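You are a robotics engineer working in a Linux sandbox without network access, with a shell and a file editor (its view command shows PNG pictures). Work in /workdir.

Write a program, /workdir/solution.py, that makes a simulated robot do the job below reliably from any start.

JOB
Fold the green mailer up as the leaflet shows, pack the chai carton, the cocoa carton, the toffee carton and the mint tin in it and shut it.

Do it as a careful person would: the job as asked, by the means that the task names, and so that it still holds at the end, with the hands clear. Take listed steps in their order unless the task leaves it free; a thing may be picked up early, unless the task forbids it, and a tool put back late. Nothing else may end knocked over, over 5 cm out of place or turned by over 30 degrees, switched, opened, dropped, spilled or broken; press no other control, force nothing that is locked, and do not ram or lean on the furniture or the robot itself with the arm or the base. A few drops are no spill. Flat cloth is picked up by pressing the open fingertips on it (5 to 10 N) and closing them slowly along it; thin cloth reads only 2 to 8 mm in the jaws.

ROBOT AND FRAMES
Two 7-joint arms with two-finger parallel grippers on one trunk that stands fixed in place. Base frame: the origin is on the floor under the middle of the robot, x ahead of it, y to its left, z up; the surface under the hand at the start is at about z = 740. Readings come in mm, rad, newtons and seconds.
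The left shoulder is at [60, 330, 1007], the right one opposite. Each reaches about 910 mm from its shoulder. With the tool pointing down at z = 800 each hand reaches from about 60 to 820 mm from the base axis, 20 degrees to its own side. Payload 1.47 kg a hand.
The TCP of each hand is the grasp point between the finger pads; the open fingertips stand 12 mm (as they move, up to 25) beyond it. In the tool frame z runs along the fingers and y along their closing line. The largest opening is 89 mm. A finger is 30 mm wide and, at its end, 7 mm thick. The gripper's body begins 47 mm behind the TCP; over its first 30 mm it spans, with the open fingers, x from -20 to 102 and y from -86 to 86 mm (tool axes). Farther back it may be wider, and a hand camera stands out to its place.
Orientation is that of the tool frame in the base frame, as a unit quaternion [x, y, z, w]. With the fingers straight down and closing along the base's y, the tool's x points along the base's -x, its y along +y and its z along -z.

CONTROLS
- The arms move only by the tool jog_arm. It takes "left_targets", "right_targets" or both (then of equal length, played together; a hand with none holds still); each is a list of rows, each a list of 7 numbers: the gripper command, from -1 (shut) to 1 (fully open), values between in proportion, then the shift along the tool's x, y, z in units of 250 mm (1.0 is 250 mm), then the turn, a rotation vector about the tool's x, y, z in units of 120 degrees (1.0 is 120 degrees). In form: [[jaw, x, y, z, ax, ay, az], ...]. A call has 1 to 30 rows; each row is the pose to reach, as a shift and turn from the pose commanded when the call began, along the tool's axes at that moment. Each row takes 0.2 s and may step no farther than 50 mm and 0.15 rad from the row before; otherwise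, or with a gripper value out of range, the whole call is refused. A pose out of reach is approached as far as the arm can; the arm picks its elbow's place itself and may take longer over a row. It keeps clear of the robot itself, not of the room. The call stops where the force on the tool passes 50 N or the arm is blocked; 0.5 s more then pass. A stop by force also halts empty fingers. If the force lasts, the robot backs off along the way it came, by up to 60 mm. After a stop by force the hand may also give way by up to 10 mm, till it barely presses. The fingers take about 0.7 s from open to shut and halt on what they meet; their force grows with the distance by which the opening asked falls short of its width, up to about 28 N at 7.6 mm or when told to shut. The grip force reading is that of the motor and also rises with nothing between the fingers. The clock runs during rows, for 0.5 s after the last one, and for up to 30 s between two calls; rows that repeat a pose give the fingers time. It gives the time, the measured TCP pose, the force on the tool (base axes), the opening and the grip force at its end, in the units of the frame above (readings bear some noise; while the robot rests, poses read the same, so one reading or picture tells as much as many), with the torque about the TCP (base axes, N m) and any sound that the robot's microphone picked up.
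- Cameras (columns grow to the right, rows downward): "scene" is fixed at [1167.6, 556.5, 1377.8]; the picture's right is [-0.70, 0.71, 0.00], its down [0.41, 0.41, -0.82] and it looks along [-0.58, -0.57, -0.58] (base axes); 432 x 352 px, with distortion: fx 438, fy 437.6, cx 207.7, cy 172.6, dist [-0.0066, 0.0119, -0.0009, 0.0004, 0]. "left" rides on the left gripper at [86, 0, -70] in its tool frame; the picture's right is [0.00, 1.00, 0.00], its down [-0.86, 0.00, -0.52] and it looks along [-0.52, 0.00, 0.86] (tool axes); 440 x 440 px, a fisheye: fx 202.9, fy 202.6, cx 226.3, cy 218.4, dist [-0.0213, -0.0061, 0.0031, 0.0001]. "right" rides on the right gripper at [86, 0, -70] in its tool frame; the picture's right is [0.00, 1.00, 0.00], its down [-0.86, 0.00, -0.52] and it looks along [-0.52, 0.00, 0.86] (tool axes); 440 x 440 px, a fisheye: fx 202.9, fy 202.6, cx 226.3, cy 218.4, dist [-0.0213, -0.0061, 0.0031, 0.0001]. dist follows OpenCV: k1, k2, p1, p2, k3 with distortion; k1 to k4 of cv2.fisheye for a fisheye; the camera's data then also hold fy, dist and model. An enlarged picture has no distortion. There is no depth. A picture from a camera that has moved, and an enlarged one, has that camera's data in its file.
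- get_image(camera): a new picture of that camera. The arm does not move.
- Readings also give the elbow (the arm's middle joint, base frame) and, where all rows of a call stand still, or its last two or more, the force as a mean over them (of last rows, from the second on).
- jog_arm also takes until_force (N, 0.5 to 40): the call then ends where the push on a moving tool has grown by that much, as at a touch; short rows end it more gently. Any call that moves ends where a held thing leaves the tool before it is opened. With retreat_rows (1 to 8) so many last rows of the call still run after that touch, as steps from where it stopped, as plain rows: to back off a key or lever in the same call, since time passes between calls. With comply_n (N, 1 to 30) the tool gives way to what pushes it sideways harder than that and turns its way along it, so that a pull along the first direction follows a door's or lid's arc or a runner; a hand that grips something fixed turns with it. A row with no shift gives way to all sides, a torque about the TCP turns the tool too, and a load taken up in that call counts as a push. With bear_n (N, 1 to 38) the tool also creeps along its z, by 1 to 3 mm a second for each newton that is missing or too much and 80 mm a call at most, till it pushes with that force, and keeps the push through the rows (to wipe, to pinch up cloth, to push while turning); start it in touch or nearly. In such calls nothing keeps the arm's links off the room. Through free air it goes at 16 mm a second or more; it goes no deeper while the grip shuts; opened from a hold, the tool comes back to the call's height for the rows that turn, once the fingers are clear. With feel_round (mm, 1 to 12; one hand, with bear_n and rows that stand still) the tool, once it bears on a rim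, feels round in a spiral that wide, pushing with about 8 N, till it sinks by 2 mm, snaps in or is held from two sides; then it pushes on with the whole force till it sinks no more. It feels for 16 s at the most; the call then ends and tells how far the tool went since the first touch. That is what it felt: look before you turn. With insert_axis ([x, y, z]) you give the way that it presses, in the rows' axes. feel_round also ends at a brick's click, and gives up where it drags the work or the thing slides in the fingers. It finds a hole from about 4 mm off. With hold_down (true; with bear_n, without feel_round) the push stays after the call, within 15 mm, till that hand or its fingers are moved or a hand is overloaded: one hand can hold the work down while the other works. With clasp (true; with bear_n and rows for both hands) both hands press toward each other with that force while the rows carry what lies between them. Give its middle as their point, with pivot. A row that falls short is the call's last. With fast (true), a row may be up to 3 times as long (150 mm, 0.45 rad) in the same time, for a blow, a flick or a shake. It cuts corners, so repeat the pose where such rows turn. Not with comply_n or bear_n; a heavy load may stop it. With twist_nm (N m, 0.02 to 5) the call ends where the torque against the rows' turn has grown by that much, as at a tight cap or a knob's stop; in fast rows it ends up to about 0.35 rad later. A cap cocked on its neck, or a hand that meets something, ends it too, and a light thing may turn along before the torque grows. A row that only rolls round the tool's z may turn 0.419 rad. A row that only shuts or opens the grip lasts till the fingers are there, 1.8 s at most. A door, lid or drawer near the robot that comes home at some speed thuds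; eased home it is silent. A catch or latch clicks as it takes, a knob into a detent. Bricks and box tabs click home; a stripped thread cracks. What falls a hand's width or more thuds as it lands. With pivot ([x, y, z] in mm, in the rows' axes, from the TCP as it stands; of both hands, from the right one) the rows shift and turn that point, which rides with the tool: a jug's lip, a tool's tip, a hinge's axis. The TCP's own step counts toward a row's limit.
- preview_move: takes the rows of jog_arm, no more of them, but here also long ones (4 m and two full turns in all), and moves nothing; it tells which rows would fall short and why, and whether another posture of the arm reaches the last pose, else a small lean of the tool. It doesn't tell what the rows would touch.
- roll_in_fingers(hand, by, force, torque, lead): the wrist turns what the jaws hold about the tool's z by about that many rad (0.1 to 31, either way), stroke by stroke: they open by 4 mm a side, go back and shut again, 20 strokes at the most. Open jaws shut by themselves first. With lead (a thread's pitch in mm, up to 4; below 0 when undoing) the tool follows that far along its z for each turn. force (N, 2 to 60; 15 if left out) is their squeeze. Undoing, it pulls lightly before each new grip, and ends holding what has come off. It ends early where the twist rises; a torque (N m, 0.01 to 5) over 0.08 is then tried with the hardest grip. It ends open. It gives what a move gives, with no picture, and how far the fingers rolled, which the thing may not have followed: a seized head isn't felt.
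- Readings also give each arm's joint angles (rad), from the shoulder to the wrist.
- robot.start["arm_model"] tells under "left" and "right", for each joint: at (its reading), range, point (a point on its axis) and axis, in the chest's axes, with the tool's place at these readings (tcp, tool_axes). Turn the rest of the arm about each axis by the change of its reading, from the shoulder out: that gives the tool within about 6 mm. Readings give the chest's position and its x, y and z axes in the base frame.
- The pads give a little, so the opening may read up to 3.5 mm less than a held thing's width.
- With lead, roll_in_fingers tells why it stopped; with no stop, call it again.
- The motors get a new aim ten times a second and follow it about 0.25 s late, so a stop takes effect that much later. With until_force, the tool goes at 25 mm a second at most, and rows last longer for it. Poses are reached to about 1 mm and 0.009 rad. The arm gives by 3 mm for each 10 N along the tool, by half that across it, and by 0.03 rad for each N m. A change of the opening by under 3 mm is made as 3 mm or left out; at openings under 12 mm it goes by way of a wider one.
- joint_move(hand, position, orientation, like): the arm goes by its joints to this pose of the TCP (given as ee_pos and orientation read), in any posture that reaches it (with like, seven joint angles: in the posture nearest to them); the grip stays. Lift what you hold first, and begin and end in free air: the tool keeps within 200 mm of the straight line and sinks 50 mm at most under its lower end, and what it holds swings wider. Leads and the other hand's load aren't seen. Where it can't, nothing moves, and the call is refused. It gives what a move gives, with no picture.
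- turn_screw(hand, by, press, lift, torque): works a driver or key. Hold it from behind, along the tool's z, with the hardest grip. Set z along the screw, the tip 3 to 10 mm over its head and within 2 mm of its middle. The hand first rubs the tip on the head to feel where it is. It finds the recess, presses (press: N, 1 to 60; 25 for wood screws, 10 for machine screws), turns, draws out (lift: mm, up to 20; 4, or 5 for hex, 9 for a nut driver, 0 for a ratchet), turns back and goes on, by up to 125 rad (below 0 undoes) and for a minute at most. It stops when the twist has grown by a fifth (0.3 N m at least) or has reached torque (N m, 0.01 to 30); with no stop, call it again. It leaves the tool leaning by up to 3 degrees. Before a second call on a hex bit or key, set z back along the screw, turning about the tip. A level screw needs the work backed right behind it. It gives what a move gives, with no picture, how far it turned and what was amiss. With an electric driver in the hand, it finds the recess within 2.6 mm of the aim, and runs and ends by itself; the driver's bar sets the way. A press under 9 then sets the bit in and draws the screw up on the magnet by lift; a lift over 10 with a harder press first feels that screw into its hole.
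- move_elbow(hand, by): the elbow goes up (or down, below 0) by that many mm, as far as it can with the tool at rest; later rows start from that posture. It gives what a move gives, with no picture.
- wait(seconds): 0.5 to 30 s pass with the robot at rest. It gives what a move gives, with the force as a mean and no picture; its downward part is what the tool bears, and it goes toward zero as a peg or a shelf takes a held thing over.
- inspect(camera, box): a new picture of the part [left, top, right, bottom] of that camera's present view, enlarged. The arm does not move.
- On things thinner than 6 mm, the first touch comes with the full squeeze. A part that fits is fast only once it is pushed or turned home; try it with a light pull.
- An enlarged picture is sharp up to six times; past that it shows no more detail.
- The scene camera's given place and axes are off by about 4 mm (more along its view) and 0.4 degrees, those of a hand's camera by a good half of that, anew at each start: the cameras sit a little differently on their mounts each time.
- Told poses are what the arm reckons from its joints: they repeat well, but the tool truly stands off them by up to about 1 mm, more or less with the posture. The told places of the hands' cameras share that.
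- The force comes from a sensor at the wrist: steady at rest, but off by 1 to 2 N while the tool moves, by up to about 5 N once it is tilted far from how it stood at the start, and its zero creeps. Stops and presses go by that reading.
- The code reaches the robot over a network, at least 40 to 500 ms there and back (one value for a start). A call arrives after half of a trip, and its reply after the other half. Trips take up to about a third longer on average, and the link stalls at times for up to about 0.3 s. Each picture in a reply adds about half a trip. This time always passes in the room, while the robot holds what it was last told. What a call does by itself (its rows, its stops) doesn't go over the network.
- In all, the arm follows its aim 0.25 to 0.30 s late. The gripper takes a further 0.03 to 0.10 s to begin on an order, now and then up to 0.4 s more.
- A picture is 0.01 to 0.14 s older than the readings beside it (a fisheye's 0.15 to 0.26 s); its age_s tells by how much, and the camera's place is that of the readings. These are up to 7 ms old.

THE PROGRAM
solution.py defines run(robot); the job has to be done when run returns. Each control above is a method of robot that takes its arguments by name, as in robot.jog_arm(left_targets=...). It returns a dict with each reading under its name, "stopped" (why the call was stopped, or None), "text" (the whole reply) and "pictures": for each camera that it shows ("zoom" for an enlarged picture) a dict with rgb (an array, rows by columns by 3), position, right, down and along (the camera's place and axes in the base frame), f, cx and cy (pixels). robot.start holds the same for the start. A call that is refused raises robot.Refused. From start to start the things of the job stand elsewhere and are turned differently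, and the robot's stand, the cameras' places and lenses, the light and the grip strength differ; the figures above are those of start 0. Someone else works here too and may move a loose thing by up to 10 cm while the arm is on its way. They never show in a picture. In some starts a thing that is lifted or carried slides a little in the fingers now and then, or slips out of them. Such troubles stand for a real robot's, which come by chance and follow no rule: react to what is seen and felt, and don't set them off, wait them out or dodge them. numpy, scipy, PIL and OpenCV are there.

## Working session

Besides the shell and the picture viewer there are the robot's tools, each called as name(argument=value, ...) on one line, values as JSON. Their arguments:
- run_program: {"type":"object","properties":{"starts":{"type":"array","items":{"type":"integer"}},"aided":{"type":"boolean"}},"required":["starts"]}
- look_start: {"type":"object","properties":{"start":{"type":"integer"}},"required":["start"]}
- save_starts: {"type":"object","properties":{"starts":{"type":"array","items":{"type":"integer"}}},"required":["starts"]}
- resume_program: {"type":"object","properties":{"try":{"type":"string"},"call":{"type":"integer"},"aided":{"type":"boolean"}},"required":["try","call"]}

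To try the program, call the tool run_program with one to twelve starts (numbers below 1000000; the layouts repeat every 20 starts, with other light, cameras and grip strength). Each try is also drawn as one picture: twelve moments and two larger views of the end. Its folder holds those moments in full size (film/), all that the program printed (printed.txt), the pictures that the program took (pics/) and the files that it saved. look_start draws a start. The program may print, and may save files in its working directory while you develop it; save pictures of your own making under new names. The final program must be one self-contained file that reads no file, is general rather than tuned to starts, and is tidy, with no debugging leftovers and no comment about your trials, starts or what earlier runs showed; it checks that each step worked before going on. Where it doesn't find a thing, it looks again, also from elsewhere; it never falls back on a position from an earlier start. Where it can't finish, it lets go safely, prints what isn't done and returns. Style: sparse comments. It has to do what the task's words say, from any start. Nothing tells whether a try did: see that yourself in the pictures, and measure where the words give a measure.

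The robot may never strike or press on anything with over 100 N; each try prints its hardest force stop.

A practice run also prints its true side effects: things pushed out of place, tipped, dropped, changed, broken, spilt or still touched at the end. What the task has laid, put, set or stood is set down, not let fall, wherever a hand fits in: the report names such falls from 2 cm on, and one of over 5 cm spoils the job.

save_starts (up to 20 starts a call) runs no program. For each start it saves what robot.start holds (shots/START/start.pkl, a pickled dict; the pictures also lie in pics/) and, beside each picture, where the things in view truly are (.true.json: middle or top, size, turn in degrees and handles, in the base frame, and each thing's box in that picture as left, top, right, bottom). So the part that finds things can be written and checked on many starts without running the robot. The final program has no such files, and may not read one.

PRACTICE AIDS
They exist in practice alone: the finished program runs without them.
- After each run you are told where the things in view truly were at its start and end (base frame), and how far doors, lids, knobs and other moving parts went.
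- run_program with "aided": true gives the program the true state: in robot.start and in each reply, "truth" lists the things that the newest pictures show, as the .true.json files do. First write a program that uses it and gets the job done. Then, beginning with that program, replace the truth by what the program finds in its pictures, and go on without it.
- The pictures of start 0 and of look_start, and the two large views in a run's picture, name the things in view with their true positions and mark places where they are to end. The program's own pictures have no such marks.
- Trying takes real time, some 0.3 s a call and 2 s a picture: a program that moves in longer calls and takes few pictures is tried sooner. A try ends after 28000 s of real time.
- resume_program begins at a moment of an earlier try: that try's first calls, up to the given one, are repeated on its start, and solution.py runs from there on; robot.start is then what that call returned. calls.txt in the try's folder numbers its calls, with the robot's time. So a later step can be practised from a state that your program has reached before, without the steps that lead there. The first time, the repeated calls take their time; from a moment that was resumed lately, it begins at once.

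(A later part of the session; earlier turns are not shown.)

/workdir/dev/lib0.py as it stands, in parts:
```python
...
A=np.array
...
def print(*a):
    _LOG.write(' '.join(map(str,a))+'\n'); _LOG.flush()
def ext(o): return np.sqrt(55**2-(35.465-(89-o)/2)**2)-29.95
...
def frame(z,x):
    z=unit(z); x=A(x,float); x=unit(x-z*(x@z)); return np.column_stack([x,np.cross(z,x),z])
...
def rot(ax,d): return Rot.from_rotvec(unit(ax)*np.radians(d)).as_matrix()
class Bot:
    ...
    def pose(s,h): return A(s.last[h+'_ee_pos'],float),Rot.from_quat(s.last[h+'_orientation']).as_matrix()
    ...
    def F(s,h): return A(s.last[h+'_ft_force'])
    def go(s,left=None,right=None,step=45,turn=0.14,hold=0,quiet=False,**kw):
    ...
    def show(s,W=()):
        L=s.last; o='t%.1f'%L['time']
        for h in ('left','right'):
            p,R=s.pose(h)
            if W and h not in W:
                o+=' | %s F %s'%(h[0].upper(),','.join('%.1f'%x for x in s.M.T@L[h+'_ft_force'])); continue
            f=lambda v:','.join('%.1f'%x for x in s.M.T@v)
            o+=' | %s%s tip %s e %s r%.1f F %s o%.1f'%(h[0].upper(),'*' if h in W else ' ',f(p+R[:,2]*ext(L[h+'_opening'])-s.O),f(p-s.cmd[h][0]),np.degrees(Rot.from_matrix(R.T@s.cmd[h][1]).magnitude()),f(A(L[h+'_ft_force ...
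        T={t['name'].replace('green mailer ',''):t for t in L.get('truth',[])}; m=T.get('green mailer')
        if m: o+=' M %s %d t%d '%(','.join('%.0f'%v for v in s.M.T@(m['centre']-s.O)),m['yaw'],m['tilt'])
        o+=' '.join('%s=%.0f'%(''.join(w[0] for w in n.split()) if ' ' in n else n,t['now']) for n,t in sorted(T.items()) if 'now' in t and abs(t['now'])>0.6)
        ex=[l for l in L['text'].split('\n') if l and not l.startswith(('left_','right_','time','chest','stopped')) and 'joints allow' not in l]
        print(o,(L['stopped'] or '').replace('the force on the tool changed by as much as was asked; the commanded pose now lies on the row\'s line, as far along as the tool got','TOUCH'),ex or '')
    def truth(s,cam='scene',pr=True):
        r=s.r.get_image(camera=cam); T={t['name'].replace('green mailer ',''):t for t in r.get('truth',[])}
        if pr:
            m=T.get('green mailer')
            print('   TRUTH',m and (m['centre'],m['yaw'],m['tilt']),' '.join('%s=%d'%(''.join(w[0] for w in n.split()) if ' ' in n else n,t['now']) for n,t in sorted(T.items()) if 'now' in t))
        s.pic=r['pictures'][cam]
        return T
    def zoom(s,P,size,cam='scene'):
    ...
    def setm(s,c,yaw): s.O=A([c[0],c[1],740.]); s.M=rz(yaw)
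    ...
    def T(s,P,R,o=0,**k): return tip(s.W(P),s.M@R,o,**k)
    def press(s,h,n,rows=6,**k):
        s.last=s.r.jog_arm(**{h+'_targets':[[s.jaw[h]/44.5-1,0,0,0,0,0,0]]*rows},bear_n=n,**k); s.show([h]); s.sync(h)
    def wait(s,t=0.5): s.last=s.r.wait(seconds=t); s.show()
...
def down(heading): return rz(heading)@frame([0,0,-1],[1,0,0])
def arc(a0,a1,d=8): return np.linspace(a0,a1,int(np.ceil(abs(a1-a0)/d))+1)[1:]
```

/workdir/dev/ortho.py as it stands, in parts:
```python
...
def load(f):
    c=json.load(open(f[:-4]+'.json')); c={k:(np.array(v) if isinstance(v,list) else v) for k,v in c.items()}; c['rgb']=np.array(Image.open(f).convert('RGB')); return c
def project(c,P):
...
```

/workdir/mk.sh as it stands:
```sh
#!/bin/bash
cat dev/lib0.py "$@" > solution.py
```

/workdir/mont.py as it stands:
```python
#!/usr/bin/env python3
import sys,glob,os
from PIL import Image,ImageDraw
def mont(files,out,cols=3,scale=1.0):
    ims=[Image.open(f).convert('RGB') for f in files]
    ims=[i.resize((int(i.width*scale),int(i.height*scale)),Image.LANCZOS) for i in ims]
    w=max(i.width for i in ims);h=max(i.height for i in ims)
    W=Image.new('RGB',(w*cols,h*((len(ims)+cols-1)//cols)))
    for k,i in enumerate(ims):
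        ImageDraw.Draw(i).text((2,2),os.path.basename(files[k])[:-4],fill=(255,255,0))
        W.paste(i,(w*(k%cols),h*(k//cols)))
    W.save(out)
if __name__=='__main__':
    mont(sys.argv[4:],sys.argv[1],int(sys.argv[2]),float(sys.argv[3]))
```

```bash
cd /workdir; d=$(ls -d runs/* | tail -1); cat $d/log.txt | sed -E 's/\| R  tip [^F]*/| R /; s/ e [^ ]* r[0-9.]*//' | cut -c1-190
```

```text
t49.8 | L F 0.5,-0.0,0.3 | R* tip -1.5,30.5,6.0 F 1.6,1.9,13.3 o50.0 M 0,0,1 -178 t0 bw=2 fw=40 low=1 row=1  
FOLD 110
t52.2 | L* tip 29.1,-43.1,43.4 F 0.1,-4.0,0.8 o0.0 | R F 2.2,1.8,13.9 M 0,0,4 -178 t3 bw=3 fw=105 low=1 row=1  
t53.4 | L  tip 29.2,-43.0,43.4 F -0.0,-3.9,0.9 o0.0 | R F 2.2,2.0,14.0 o50.0 M 0,0,4 -178 t3 bw=3 fw=105 low=1 row=1  
t55.2 | L* tip 30.1,-91.8,30.2 F -0.1,-0.2,0.0 o0.0 | R F 2.1,1.8,13.5 M 0,0,1 -178 t0 bw=2 fw=54 low=1 row=1  
FOLD 110
t57.0 | L* tip 29.2,-42.4,43.8 F -1.2,-3.4,0.8 o0.0 | R F 2.1,1.9,13.7 M 0,0,3 -178 t1 bw=2 fw=106 low=1 row=1  
t58.1 | L  tip 29.3,-42.4,43.8 F -1.1,-3.6,0.9 o0.0 | R F 2.0,1.9,13.8 o50.0 M 0,0,3 -178 t1 bw=2 fw=106 low=1 row=1  
t68.7 | L  tip 29.4,-42.2,43.7 F -1.0,-3.3,0.6 o0.0 | R F 2.2,2.0,13.8 o50.0 M 0,0,3 -177 t1 bw=2 fw=106 low=1 row=1  
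t70.5 | L* tip 29.5,-94.1,30.6 F 2.2,-3.3,3.9 o0.0 | R F 1.8,1.9,13.5 M 0,0,1 -177 t0 bw=2 fw=49 low=1 row=1  
t76.1 | L  tip 29.4,-94.1,30.7 F 1.9,-3.1,4.1 o0.0 | R F 1.8,1.8,13.4 o50.0 M 0,0,1 -177 t0 bw=2 fw=49 low=1 row=1  
FOLD 130
t78.3 | L* tip 29.2,-27.4,36.2 F -1.2,-2.0,2.2 o0.0 | R F 2.0,1.7,13.5 M 0,0,1 -177 t0 bw=2 fw=127  
t79.3 | L  tip 29.5,-27.5,36.0 F -0.9,-2.0,2.3 o0.0 | R F 1.8,1.7,13.5 o50.0 M 0,0,1 -177 t0 bw=2 fw=127  
t81.4 | L* tip 29.5,-87.7,34.2 F 0.2,0.1,0.0 o0.0 | R F 1.9,1.9,13.5 M 0,0,1 -177 t0 bw=2 fw=59  
FOLD 150
t84.0 | L* tip 28.1,-17.1,32.3 F 0.3,-1.1,2.6 o0.0 | R F 0.4,0.4,1.5 M -1,8,1 -177 t0 bw=2 fw=132 lfe=-1 rfe=-1 stopped in row 9 (right hand): the force on the tool passed its limit at 50 N 
t85.8 | L F -0.0,-1.3,3.0 | R* tip -3.3,31.6,6.6 F 3.9,3.3,13.7 o49.6 M -1,8,1 -177 t0 bw=2 fw=132 lfe=-1 rfe=-1  ['stops so far: 1, the hardest at 50 N']
t86.6 | L* tip 27.6,-11.8,30.5 F 0.4,-9.6,3.2 o0.0 | R F 3.8,3.8,14.0 M -1,8,1 -177 t0 bw=2 fw=139 lfe=-6 rfe=-6  ['stops so far: 1, the hardest at 50 N']
t87.7 | L  tip 27.7,-10.8,30.6 F -0.5,-7.8,2.8 o0.0 | R F 3.9,3.8,14.0 o49.6 M -1,8,1 -177 t0 bw=2 fw=139 lfe=-10 rfe=-10  ['stops so far: 1, the hardest at 50 N']
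t89.9 | L* tip 30.2,-81.2,37.6 F 0.2,0.1,0.1 o0.0 | R F 3.9,4.0,14.0 M -1,8,1 -177 t0 bw=2 fw=78 lfe=-1 rfe=-1  ['stops so far: 1, the hardest at 50 N']
FOLD 165
t92.4 | L* tip 28.4,-5.9,26.2 F 5.7,-11.6,22.7 o0.0 | R F 2.7,4.3,13.3 M -2,9,1 -177 t0 bw=2 fw=147 lfe=-25 rfe=-25  ['stops so far: 1, the hardest at 50 N']
t93.4 | L  tip 28.4,-3.5,22.5 F 1.6,-6.1,13.0 o0.0 | R F 3.0,4.6,13.6 o50.0 M -2,9,1 -177 t0 bw=2 fw=153 lfe=-50 rfe=-50  ['stops so far: 1, the hardest at 50 N']
t95.9 | L* tip 29.7,-77.0,40.4 F 0.2,-0.2,0.0 o0.0 | R F 2.8,3.8,13.3 M -2,9,1 -177 t0 bw=2 fw=85 lfe=-24 rfe=-24  ['stops so far: 1, the hardest at 50 N']
FOLD 177
t98.5 | L* tip 29.3,-0.1,17.1 F 5.3,-6.2,26.6 o0.0 | R F 2.3,2.9,13.8 M -2,9,1 -177 t0 bw=2 fw=161 lfe=-78 rfe=-78  ['stops so far: 1, the hardest at 50 N']
t99.6 | L  tip 29.3,-0.1,17.0 F 5.4,-6.5,26.7 o0.0 | R F 2.4,3.1,14.0 o50.0 M -2,9,1 -177 t0 bw=2 fw=162 lfe=-79 rfe=-79  ['stops so far: 1, the hardest at 50 N']
t102.0 | L* tip 29.6,-72.9,41.4 F 0.1,-0.1,0.3 o0.0 | R F 3.3,3.8,14.8 M -2,9,1 -177 t0 bw=2 fw=91 lfe=-39 rfe=-39  ['stops so far: 1, the hardest at 50 N']
FOLD 177
t104.4 | L* tip 29.3,-0.3,17.0 F 6.0,-6.2,25.6 o0.0 | R F 2.2,3.0,13.8 M -3,8,1 -177 t0 bw=2 fw=161 lfe=-78 rfe=-78  ['stops so far: 1, the hardest at 50 N']
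t105.5 | L  tip 29.4,-0.3,17.0 F 4.8,-4.8,23.1 o0.0 | R F 2.2,2.8,14.1 o50.0 M -3,8,1 -177 t0 bw=2 fw=161 lfe=-79 rfe=-79  ['stops so far: 1, the hardest at 50 N']
t116.0 | L  tip 28.9,-0.1,17.0 F 5.0,-6.1,25.9 o0.0 | R F 1.7,3.0,13.7 o50.4 M -3,9,1 -177 t0 bw=2 fw=162 lfe=-79 rfe=-79  ['stops so far: 1, the hardest at 50 N']
t118.5 | L* tip 30.0,-74.0,41.4 F 0.1,-0.5,0.3 o0.0 | R F 2.3,3.3,14.3 M -3,9,1 -177 t0 bw=2 fw=97 lfe=-45 rfe=-45  ['stops so far: 1, the hardest at 50 N']
t124.1 | L  tip 30.1,-73.5,41.4 F 0.2,-0.1,0.1 o0.0 | R F 2.0,3.0,14.1 o50.0 M -3,8,1 -177 t0 bw=2 fw=97 lfe=-45 rfe=-45  ['stops so far: 1, the hardest at 50 N']
t126.0 | L* tip 29.9,-49.3,44.3 F 0.4,-0.5,0.1 o0.0 | R F 2.1,2.8,13.9 M -3,8,1 -177 t0 bw=2 fw=97 lfe=-45 rfe=-45  ['stops so far: 1, the hardest at 50 N']
t127.6 | L* tip 30.4,-37.2,41.0 F -0.1,-0.8,0.1 o0.0 | R F 2.1,2.7,13.9 M -3,8,1 -177 t0 bw=2 fw=104 lfe=-45 rfe=-45  ['stops so far: 1, the hardest at 50 N']
t129.3 | L* tip 30.1,-26.7,34.1 F -0.2,-1.1,1.0 o0.0 | R F 2.0,2.7,13.8 M -3,8,1 -177 t0 bw=2 fw=120 lfe=-45 rfe=-45  ['stops so far: 1, the hardest at 50 N']
t130.9 | L* tip 29.9,-8.2,33.6 F 0.2,-0.3,2.3 o0.0 | R F 1.9,2.5,13.9 M -3,8,1 -177 t0 bw=2 fw=139 lfe=-45 rfe=-45  ['stops so far: 1, the hardest at 50 N']
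t132.5 | L* tip 29.8,-2.5,24.1 F 0.7,-0.4,5.8 o0.0 | R F 1.6,2.4,13.6 M -3,8,1 -177 t0 bw=2 fw=153 lfe=-56 rfe=-56  ['stops so far: 1, the hardest at 50 N']
t134.1 | L* tip 30.4,-8.4,33.4 F 0.4,-1.3,0.5 o0.0 | R F 1.7,2.5,13.9 M -3,8,1 -177 t0 bw=2 fw=139 lfe=-45 rfe=-45  ['stops so far: 1, the hardest at 50 N']
t135.8 | L* tip 30.3,-26.4,34.3 F 0.3,-0.7,0.7 o0.0 | R F 1.8,2.8,13.9 M -3,8,1 -177 t0 bw=2 fw=121 lfe=-45 rfe=-45  ['stops so far: 1, the hardest at 50 N']
t137.4 | L* tip 30.1,-37.3,40.3 F 0.8,-0.2,0.1 o0.0 | R F 1.8,2.5,13.8 M -3,8,1 -177 t0 bw=2 fw=104 lfe=-45 rfe=-45  ['stops so far: 1, the hardest at 50 N']
t139.0 | L* tip 30.2,-49.2,44.1 F 0.2,-0.3,0.0 o0.0 | R F 1.8,2.6,13.8 M -3,8,1 -177 t0 bw=2 fw=97 lfe=-45 rfe=-45  ['stops so far: 1, the hardest at 50 N']
t140.6 | L* tip 30.1,-65.8,43.8 F 0.3,-0.0,0.2 o0.0 | R F 1.7,2.4,13.6 M -3,8,1 -177 t0 bw=2 fw=97 lfe=-45 rfe=-45  ['stops so far: 1, the hardest at 50 N']
```

```bash
cd /workdir
cat > dev/m1.py <<'E'
import sys; sys.path.insert(0,'dev')
from ortho import *
def plane(c,O,U,V,ur,vr,k):
    X,Y=np.meshgrid(np.arange(ur[0],ur[1],1/k),np.arange(vr[1],vr[0],-1/k))
    P=np.array(O)+X[...,None]*np.array(U)+Y[...,None]*np.array(V)
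    uv=project(c,P).astype(np.float32); o=cv2.remap(c['rgb'],uv[...,0],uv[...,1],cv2.INTER_CUBIC)
    o=(255*(o/255.)**.5).astype(np.uint8)
    for x in range(ur[0],ur[1],10):
        for y in range(vr[0],vr[1],10): cv2.circle(o,(int((x-ur[0])*k),int((vr[1]-y)*k)),2 if x%50==0 and y%50==0 else 1,(255,0,0),-1)
    return o
d='runs/003_start0/pics/'
a=plane(load(d+'032_zoom.png'),[400,-150,740],[1,0,0],[0,0,1],(-110,80),(-10,190),3)
b=plane(load(d+'045_zoom.png'),[399.5,-142.7,775.5],[1,0,0],[0,0,1],(-90,90),(-10,190),3)
c=plane(load(d+'046_zoom.png'),[399.5,-142.7,775.5],[1,0,0],[0,0,1],(-40,40),(-10,65),8)
Image.fromarray(np.hstack([a,b,c])).save('pics/m.png')
E
python3 dev/m1.py
```

```text
(no output)
```

View /workdir/pics/m.png

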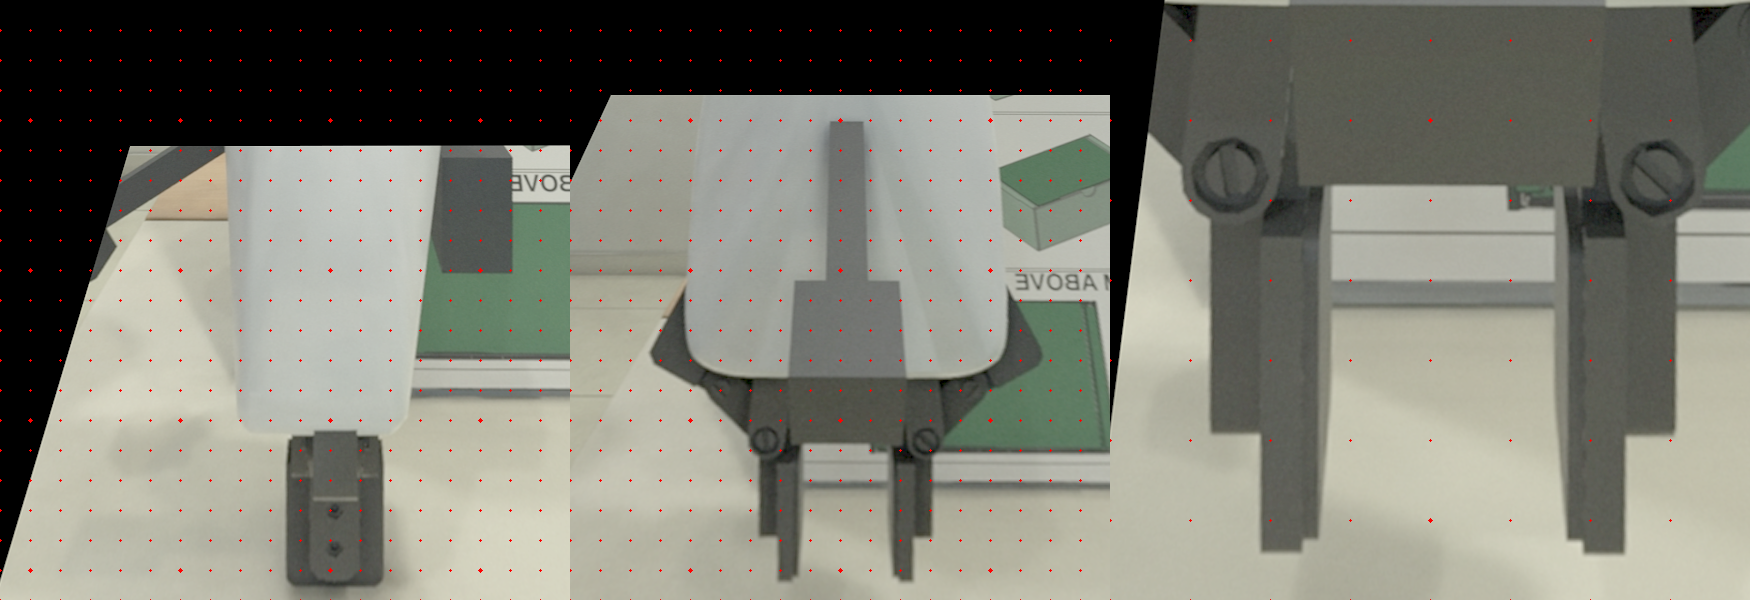

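```bash
cd /workdir && cat >> dev/lib0.py <<'E'
def pin(b,h,n=12): b.press(h,n,hold_down=True,insert_axis=list(b.cmd[h][1].T@[0,0,-1]))
E
sed -i "s/and 'joints allow' not in l/and 'joints allow' not in l and 'so far' not in l/" dev/lib0.py
cat > dev/e4.py <<'E'
def run(robot):
    b=Bot(robot); T=b.T
    b.setm([500,158],-178)
    b.go(left=[([450,330,980],down(h),89) for h in (-150,-120,-90)],right=[([450,-50,960],down(h),0) for h in (150,120,90)],quiet=1)
    RL=frame([0,-np.cos(.54),np.sin(.54)],[0,0,1]); RL=frame([0,-1,0],[0,0,1])
    b.go(left=[([450,250,930],RL)])
    for h,o in ((90,0),(0,0),(-90,0),(-90,89)):
        b.go(right=[(None,down(h),o)],hold=3,quiet=1); b.zoom([450,-50,1070],330,'left')
    b.go(left=[([450,330,950],down(-90),0),([400,250,900],down(0),0),([400,250,900],down(90),0)],quiet=1)
    RR=rot([1,0,0],-10)@down(90)
    b.go(right=[T([0,0,100],RR,50,x=15),T([0,0,4],RR,50,x=15)],quiet=1)
    pin(b,'right')
    def probe(h,P,n,R,L,fmax):
        P=A(P,float);n=A(n,float); kw=dict(y=-6.3*np.sign(R[:,1]@n))
        def g(d,z):
            b.go(**{h:[T(P+n*d+[0,0,z],R,**kw)]},step=2,quiet=1)
            p,Rm=b.pose(h); q=b.M.T@(p+Rm@[0,kw['y'],ext(0)]-b.O)-P; F=b.M.T@b.F(h)
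            print('   d %.1f z %.1f Fn %.1f Fz %.1f'%(q@n,q[2],F@n,F[2]),{t['name'][13:]:t['now'] for t in b.last['truth'] if abs(t.get('now',0))>.5}); return F@n
        print('PROBE',P,fmax)
        b.go(**{h:[T(P+n*4+[0,0,60],R,**kw),T(P+n*4+[0,0,5],R,**kw)]},quiet=1)
        t=b.truth(h,0)
        if 'green mailer' in t: b.setm(t['green mailer']['centre'],t['green mailer']['yaw'])
        for d in np.arange(2,-4,-.7):
            if g(d,-.2)>fmax: break
        for z in (3,8,18): g(d-L+np.sqrt(L*L-z*z),z)
        b.go(**{h:[T(P+n*8+[0,0,18],R,**kw)]},quiet=1)
    probe('left',[210,-28,0],[1,0,0],down(-90),122,2.2)
    probe('left',[210,0,0],[1,0,0],down(-90),122,2.2) if 0 else None
    b.go(left=[T([190,-70,60],down(-135)),T([190,-70,60],down(180))],quiet=1)
    probe('left',[190,-47,0],[0,-1,0],down(183),1e4,2.2)
    b.go(left=[T([190,-70,80],down(180))],right=[T([0,0,80],RR),T([0,270,80],down(180))],quiet=1)
    RH=rot([1,0,0],10)@down(-90)
    b.go(left=[T([0,0,80],RH,50),T([0,0,7],RH,50)],quiet=1)
    pin(b,'left')
    probe('right',[0,262,0],[0,1,0],down(180),210,2.2)
    b.go(right=[T([140,170,80],down(270))],quiet=1)
    probe('right',[126.2,170,0],[1,0,0],down(270),100,2.2)
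    b.go(left=[T([0,0,80],RH,50),T([40,-135,80],down(180),0)],right=[T([140,170,80],down(270)),T([0,100,80],down(180))],quiet=1)
    RR=rot([1,0,0],-30)@down(180); RL=rot([1,0,0],50)@down(180)
    b.go(left=[T([0,-135,60],RL),T([0,-135,-10],RL)],right=[T([0,-10,50],RR),T([0,-10,7],RR)],quiet=1)
    pin(b,'right',15)
    t=b.truth('left'); m=t['green mailer']; b.setm(m['centre'],m['yaw'])
    def P(a,r=53):
        a=np.radians(a); n=A([0,np.sin(a),np.cos(a)]); e=A([0,-np.cos(a),np.sin(a)])
        return T(A([30,-51.6,1.5])+r*e-1.5*n,RL,y=6*np.sign(RL[:,1]@n))
    cur=-15
    b.go(left=[P(-15,80),P(-15)])
    for a,w in ((131,0),(131,0),(131,10),(131,20),(131,30)):
        print('FOLD',a)
        b.go(left=[P(x) for x in arc(cur,a,6)],hold=2)
        if w: b.wait(w)
        cur=60
        b.go(left=[P(x) for x in arc(a,cur,10)],hold=3)
    b.wait(20)
E
./mk.sh dev/e4.py
```

```text
(no output)
```

run_program(starts=[13], aided=true)

```text
start 13: the program ran to its end; ended at 222 s after 92 calls; force stops 1, the hardest at 67 N; side effects: mailer is still touched; picture: runs/011_start13/film.png
truly, at the start (base frame, mm): green mailer middle [500.0, 158.0, 741.0], turned -178.0 degrees; chai carton middle [818.0, 135.0, 751.0], turned -131.0 degrees; green mailer inside top [500.0, 154.0, 743.0], turned -178.0 degrees; cocoa carton middle [672.0, -167.0, 750.0], turned -156.0 degrees; toffee carton middle [842.0, -145.0, 750.0], turned -173.0 degrees; mint tin middle [718.0, 16.0, 749.0], turned 24.0 degrees; green mailer left front ear middle [604.0, 242.0, 741.0], turned to -0.0 degrees (shut 90.0, open 0.0); green mailer front wall middle [497.0, 238.0, 741.0], turned to -0.0 degrees (shut 90.0, open 0.0); green mailer left outer wall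 middle [617.0, 163.0, 741.0], turned to -0.0 degrees (shut 90.0, open 0.0); green mailer left wall top middle [650.0, 165.0, 741.0], turned to -0.0 degrees (shut 90.0, open 0.0); green mailer right front ear middle [389.0, 233.0, 741.0], turned to -0.0 degrees (shut 90.0, open 0.0); leaflet middle [597.0, -337.0, 873.0], turned 177.0 degrees; green mailer left inner wall middle [681.0, 166.0, 741.0], turned to -0.0 degrees (shut 90.0, open 0.0); green mailer tuck flap middle [510.0, -76.0, 741.0], turned to -0.0 degrees (shut 90.0, open 0.0); green mailer right outer wall middle [383.0, 153.0, 741.0], turned to -0.0 degrees (shut 90.0, open 0.0); green mailer right lid wing middle [409.0, -5.0, 741.0], turned to 0.0 degrees (shut 90.0, open 0.0)
truly, at the end (base frame, mm): green mailer middle [504.0, 154.0, 741.0], turned -173.0 degrees; chai carton middle [818.0, 135.0, 751.0], turned -131.0 degrees; green mailer inside top [505.0, 150.0, 743.0], turned -173.0 degrees; cocoa carton middle [672.0, -167.0, 750.0], turned -156.0 degrees; toffee carton middle [842.0, -145.0, 750.0], turned -173.0 degrees; mint tin middle [718.0, 16.0, 749.0], turned 24.0 degrees; green mailer front wall middle [498.0, 209.0, 770.0], turned to 80.6 degrees (shut 90.0, open 0.0); green mailer back wall middle [513.0, 73.0, 742.0], turned to 0.0 degrees (shut 90.0, open 0.0); green mailer left outer wall middle [621.0, 167.0, 742.0], turned to 0.4 degrees (shut 90.0, open 0.0); green mailer right front ear middle [391.0, 198.0, 769.0], turned to -1.4 degrees (shut 90.0, open 0.0); green mailer left back ear middle [620.0, 87.0, 742.0], turned to 0.3 degrees (shut 90.0, open 0.0); green mailer left front ear middle [605.0, 222.0, 769.0], turned to -1.4 degrees (shut 90.0, open 0.0); green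 mailer left wall top middle [653.0, 171.0, 742.0], turned to -0.0 degrees (shut 90.0, open 0.0); green mailer lid middle [522.0, -5.0, 742.0], turned to -0.1 degrees (shut 90.0, open 0.0); green mailer right outer wall middle [388.0, 140.0, 742.0], turned to 0.3 degrees (shut 90.0, open 0.0); green mailer right back ear middle [407.0, 63.0, 742.0], turned to 0.1 degrees (shut 90.0, open 0.0)
truly, parts that move: green mailer left front ear turns from 90 (shut) to 0 (open) degrees: -0 at the start, -2.4 to -0 on the way, -1.4 at the end; green mailer front wall turns from 90 (shut) to 0 (open) degrees: -0 at the start, -0 to 135.7 on the way, 80.6 at the end; green mailer left outer wall turns from 90 (shut) to 0 (open) degrees: -0 at the start, -0 to 0.5 on the way, 0.4 at the end; green mailer left wall top turns from 90 (shut) to 0 (open) degrees: -0 at the start, -0 to -0 on the way, -0 at the end; green mailer right front ear turns from 90 (shut) to 0 (open) degrees: -0 at the start, -2.4 to -0 on the way, -1.4 at the end; green mailer left inner wall turns from 90 (shut) to 0 (open) degrees: -0 at the start, -0 to -0 on the way, -0 at the end; green mailer tuck flap turns from 90 (shut) to 0 (open) degrees: -0 at the start, -0 to -0 on the way, 0 at the end; green mailer right outer wall turns from 90 (shut) to 0 (open) degrees: -0 at the start, -0 to 5.3 on the way, 0.3 at the end
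```

```bash
cd /workdir; d=$(ls -d runs/* | tail -1); cat $d/log.txt | sed -E 's/\| R  tip [^F]*/| R /; s/ e [^ ]* r[0-9.]*//' | cut -c1-190; python3 mont.py pics/m.png 4 1 $d/pics/*zoom.png
```

```text
t6.0 | L* tip 47.1,-80.9,189.4 F 0.1,-0.3,0.2 o88.8 | R F -0.1,-0.7,0.3 M 0,0,1 -178 t0   
t30.0 | L F 0.4,-0.1,-0.1 | R* tip -1.7,-15.0,5.1 F 2.8,2.1,12.1 o51.2 M -1,-1,1 -178 t0   
PROBE [210. -28.   0.] 2.2
   d 1.8 z 0.0 Fn 0.6 Fz 1.8 {}
   d 0.6 z 0.0 Fn 0.0 Fz 0.0 {}
   d 0.6 z 0.0 Fn 0.2 Fz 0.0 {}
   d -0.2 z 0.2 Fn 0.5 Fz -0.1 {}
   d -0.2 z 0.1 Fn 2.7 Fz 3.1 {}
   d -0.3 z 2.7 Fn 2.3 Fz -0.3 {'right outer wall': 1.0}
   d -0.9 z 7.4 Fn 2.7 Fz -0.3 {'right inner wall': 1.2, 'right wall top': 1.4, 'right outer wall': 2.2}
   d -2.1 z 17.7 Fn 2.3 Fz 0.1 {'right inner wall': 3.0, 'right wall top': 3.3, 'right outer wall': 5.3}
PROBE [190. -47.   0.] 2.2
   d 1.4 z 0.1 Fn -0.5 Fz 1.5 {'right inner wall': 0.9, 'right wall top': 0.8}
   d 0.8 z 0.1 Fn 0.2 Fz -0.1 {'right inner wall': 0.9, 'right wall top': 0.8}
   d 0.8 z -0.0 Fn 0.0 Fz -0.1 {'right inner wall': 0.9, 'right wall top': 0.8}
   d -0.7 z 0.1 Fn 0.0 Fz -0.1 {'right inner wall': 0.9, 'right wall top': 0.8}
   d -0.6 z -0.0 Fn 0.2 Fz -0.2 {'right inner wall': 0.9, 'right wall top': 0.8}
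   d -1.2 z 0.3 Fn 1.4 Fz -0.2 {'right inner wall': 0.9, 'right wall top': 0.8}
   d -1.4 z 0.1 Fn 4.0 Fz 3.9 {'right inner wall': 0.9}
   d -2.1 z 2.8 Fn 2.8 Fz -0.3 {'right outer wall': 2.0}
   d -1.7 z 7.8 Fn 1.6 Fz -0.3 {'right wall top': 0.6, 'right outer wall': 5.0}
   d -2.7 z 18.4 Fn 0.4 Fz 0.1 {'right inner wall': 1.1, 'right wall top': 1.0}
t60.7 | L* tip 71.7,-10.6,71.0 F 2.0,-0.3,-2.5 o45.6 | R F -1.3,1.3,0.3 M -1,0,2 -177 t0 riw=1 rwt=1 stopped in row 11 (right hand): the force on the tool passed its limit at 67 N (the readi
t62.6 | L* tip 70.1,-8.9,61.3 F 7.4,-2.1,8.5 o50.0 | R F -6.9,1.6,-8.3 M -1,0,2 -177 t0 riw=1 rwt=1  
PROBE [  0. 262.   0.] 2.2
   d 22.3 z 3.7 Fn -0.4 Fz 0.4 {'right wall top': 1.0, 'right inner wall': 1.1}
   d 21.0 z 4.2 Fn -0.4 Fz 0.3 {'right wall top': 1.0, 'right inner wall': 1.1}
   d 20.2 z 4.4 Fn -0.5 Fz 0.0 {'right wall top': 1.0, 'right inner wall': 1.1}
   d 20.3 z 4.2 Fn -0.4 Fz -0.1 {'right wall top': 1.0, 'right inner wall': 1.1}
   d 19.2 z 4.2 Fn -0.3 Fz -0.1 {'right wall top': 1.0, 'right inner wall': 1.1}
   d 18.3 z 4.1 Fn -0.5 Fz 0.0 {'right wall top': 1.0, 'right inner wall': 1.1}
   d 18.4 z 4.1 Fn -0.4 Fz 0.1 {'right wall top': 1.0, 'right inner wall': 1.1}
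   d 17.2 z 4.4 Fn -0.4 Fz 0.2 {'right wall top': 1.0, 'right inner wall': 1.1}
   d 16.2 z 3.9 Fn -0.3 Fz 0.1 {'right wall top': 1.0, 'right inner wall': 1.1}
   d 16.2 z 7.5 Fn -0.4 Fz 0.0 {'right wall top': 1.0, 'right inner wall': 1.1}
   d 16.1 z 13.0 Fn -0.6 Fz 0.2 {'right wall top': 1.0, 'right inner wall': 1.1}
   d 15.4 z 22.8 Fn -0.7 Fz 0.2 {'right wall top': 1.0, 'right inner wall': 1.1}
PROBE [126.2 170.    0. ] 2.2
   d -16.7 z 6.6 Fn -0.1 Fz 0.2 {'right wall top': 1.0, 'right inner wall': 1.1}
   d -17.6 z 5.7 Fn -0.1 Fz -0.1 {'right wall top': 1.0, 'right inner wall': 1.1}
   d -18.5 z 5.8 Fn 0.1 Fz 0.0 {'right wall top': 1.0, 'right inner wall': 1.1}
   d -18.5 z 5.8 Fn 0.1 Fz 0.0 {'right wall top': 1.0, 'right inner wall': 1.1}
   d -19.5 z 5.8 Fn -0.2 Fz 0.1 {'right wall top': 1.0, 'right inner wall': 1.1}
   d -20.2 z 5.6 Fn -0.3 Fz 0.3 {'right wall top': 1.0, 'right inner wall': 1.1}
   d -20.1 z 5.6 Fn -0.2 Fz 0.3 {'right wall top': 1.0, 'right inner wall': 1.1}
   d -21.6 z 5.9 Fn -0.3 Fz 0.5 {'right wall top': 1.0, 'right inner wall': 1.1}
   d -22.8 z 5.5 Fn -0.1 Fz 0.1 {'right wall top': 1.0, 'right inner wall': 1.1}
   d -22.3 z 9.1 Fn -0.4 Fz -0.1 {'right wall top': 1.0, 'right inner wall': 1.1}
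   d -23.3 z 14.4 Fn 0.1 Fz 0.1 {'right wall top': 1.0, 'right inner wall': 1.1}
   d -24.3 z 24.4 Fn -0.3 Fz -0.2 {'right wall top': 1.0, 'right inner wall': 1.1}
t104.7 | L F 0.1,-0.3,0.2 | R* tip -28.5,9.6,3.9 F 5.3,4.3,14.8 o0.0 M -1,-2,1 -177 t0   
   TRUTH ([503.0, 161.0, 741.0], -177.0, 0) bw=0 fw=0 lbe=0 lfe=0 low=0 lwt=0 lid=0 rbe=0 rfe=0 row=0
t106.0 | L* tip 35.0,-109.3,-37.1 F 0.3,-0.3,0.3 o0.0 | R F 5.0,4.1,14.7 M 0,0,1 -177 t0   
FOLD 131
t112.0 | L* tip 31.1,-21.0,27.7 F -0.6,-6.9,1.9 o0.0 | R F 2.8,3.8,14.8 M -1,5,1 -175 t0 fw=135 lfe=-2 rfe=-2 rwt=1  
t114.8 | L* tip 33.3,-85.2,22.5 F 0.2,-0.1,0.3 o0.0 | R F 2.6,3.4,14.7 M -1,5,1 -175 t0 fw=70 lfe=-1 rfe=-1  
FOLD 131
t118.3 | L* tip 32.0,-20.3,27.4 F -0.0,-6.6,2.1 o0.0 | R F 2.4,3.7,15.1 M -1,6,1 -175 t0 fw=135 lfe=-2 rfe=-2 rwt=1  
t121.1 | L* tip 33.0,-85.0,22.8 F 0.2,-0.1,0.1 o0.0 | R F 2.3,3.4,14.7 M -1,6,1 -175 t0 fw=74 lfe=-1 rfe=-1  
FOLD 131
t124.5 | L* tip 31.8,-19.8,27.4 F -0.1,-7.1,2.1 o0.0 | R F 2.3,3.9,15.0 M -1,7,1 -174 t0 fw=136 lfe=-2 rfe=-2 rwt=1  
t135.1 | L  tip 31.9,-19.3,27.5 F 0.1,-6.4,2.0 o0.0 | R F 2.1,3.9,15.3 o0.0 M -1,7,1 -174 t0 fw=136 lfe=-2 rfe=-2 rwt=1  
t137.9 | L* tip 33.6,-84.9,23.0 F 0.3,-0.0,0.0 o0.0 | R F 2.0,3.6,15.1 M -1,7,1 -174 t0 fw=80 lfe=-1 rfe=-1  
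FOLD 131
t141.4 | L* tip 32.3,-19.6,27.3 F 0.7,-6.9,1.9 o0.0 | R F 1.9,3.6,15.1 M -1,7,1 -174 t0 fw=136 lfe=-2 rfe=-2 rwt=1  
t161.9 | L  tip 32.5,-18.9,27.3 F 0.5,-6.1,2.1 o0.0 | R F 1.8,3.8,15.1 o0.0 M -1,7,1 -174 t0 fw=136 lfe=-2 rfe=-2 rwt=1  
t164.8 | L* tip 33.6,-85.0,22.9 F 0.3,-0.4,0.2 o0.0 | R F 1.6,3.5,15.1 M -1,7,1 -174 t0 fw=81 lfe=-1 rfe=-1  
FOLD 131
t168.2 | L* tip 32.4,-19.9,26.7 F 0.3,-6.4,1.8 o0.0 | R F 1.7,3.6,15.1 M -1,7,1 -174 t0 fw=135 lfe=-2 rfe=-2  
t198.8 | L  tip 32.7,-19.1,26.8 F 0.4,-5.5,2.0 o0.0 | R F 1.8,3.6,15.0 o0.0 M -1,8,1 -174 t0 fw=135 lfe=-2 rfe=-2  
t201.6 | L* tip 33.6,-85.2,22.6 F 0.3,-0.4,-0.2 o0.0 | R F 1.7,3.5,14.9 M -1,8,1 -174 t0 fw=81 lfe=-1 rfe=-1  
t222.2 | L  tip 33.6,-85.2,22.6 F 0.5,-0.2,0.0 o0.0 | R F 1.4,2.5,14.7 o0.0 M -1,7,1 -173 t0 fw=81 lfe=-1 rfe=-1  
```

```bash
cd /workdir
cat > dev/m1.py <<'E'
import sys; sys.path.insert(0,'dev')
from ortho import *
def plane(c,O,U,V,ur,vr,k):
    X,Y=np.meshgrid(np.arange(ur[0],ur[1],1/k),np.arange(vr[1],vr[0],-1/k))
    P=np.array(O)+X[...,None]*np.array(U)+Y[...,None]*np.array(V)
    uv=project(c,P).astype(np.float32); o=cv2.remap(c['rgb'],uv[...,0],uv[...,1],cv2.INTER_CUBIC)
    o=(255*(o/255.)**.6).astype(np.uint8)
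    for x in range(ur[0],ur[1],10):
        for y in range(vr[0],vr[1],10): cv2.circle(o,(int((x-ur[0])*k),int((vr[1]-y)*k)),2 if x%50==0 and y%50==0 else 0,(255,0,0),-1)
    return o
fs=sorted(glob.glob('runs/011_start13/pics/*zoom.png'))
Image.fromarray(np.hstack([plane(load(f),[450,-50,960],[1,0,0],[0,0,1],(-110,110),(-30,290),2) for f in fs])).save('pics/m.png')
E
python3 dev/m1.py
```

```text
(no output)
```

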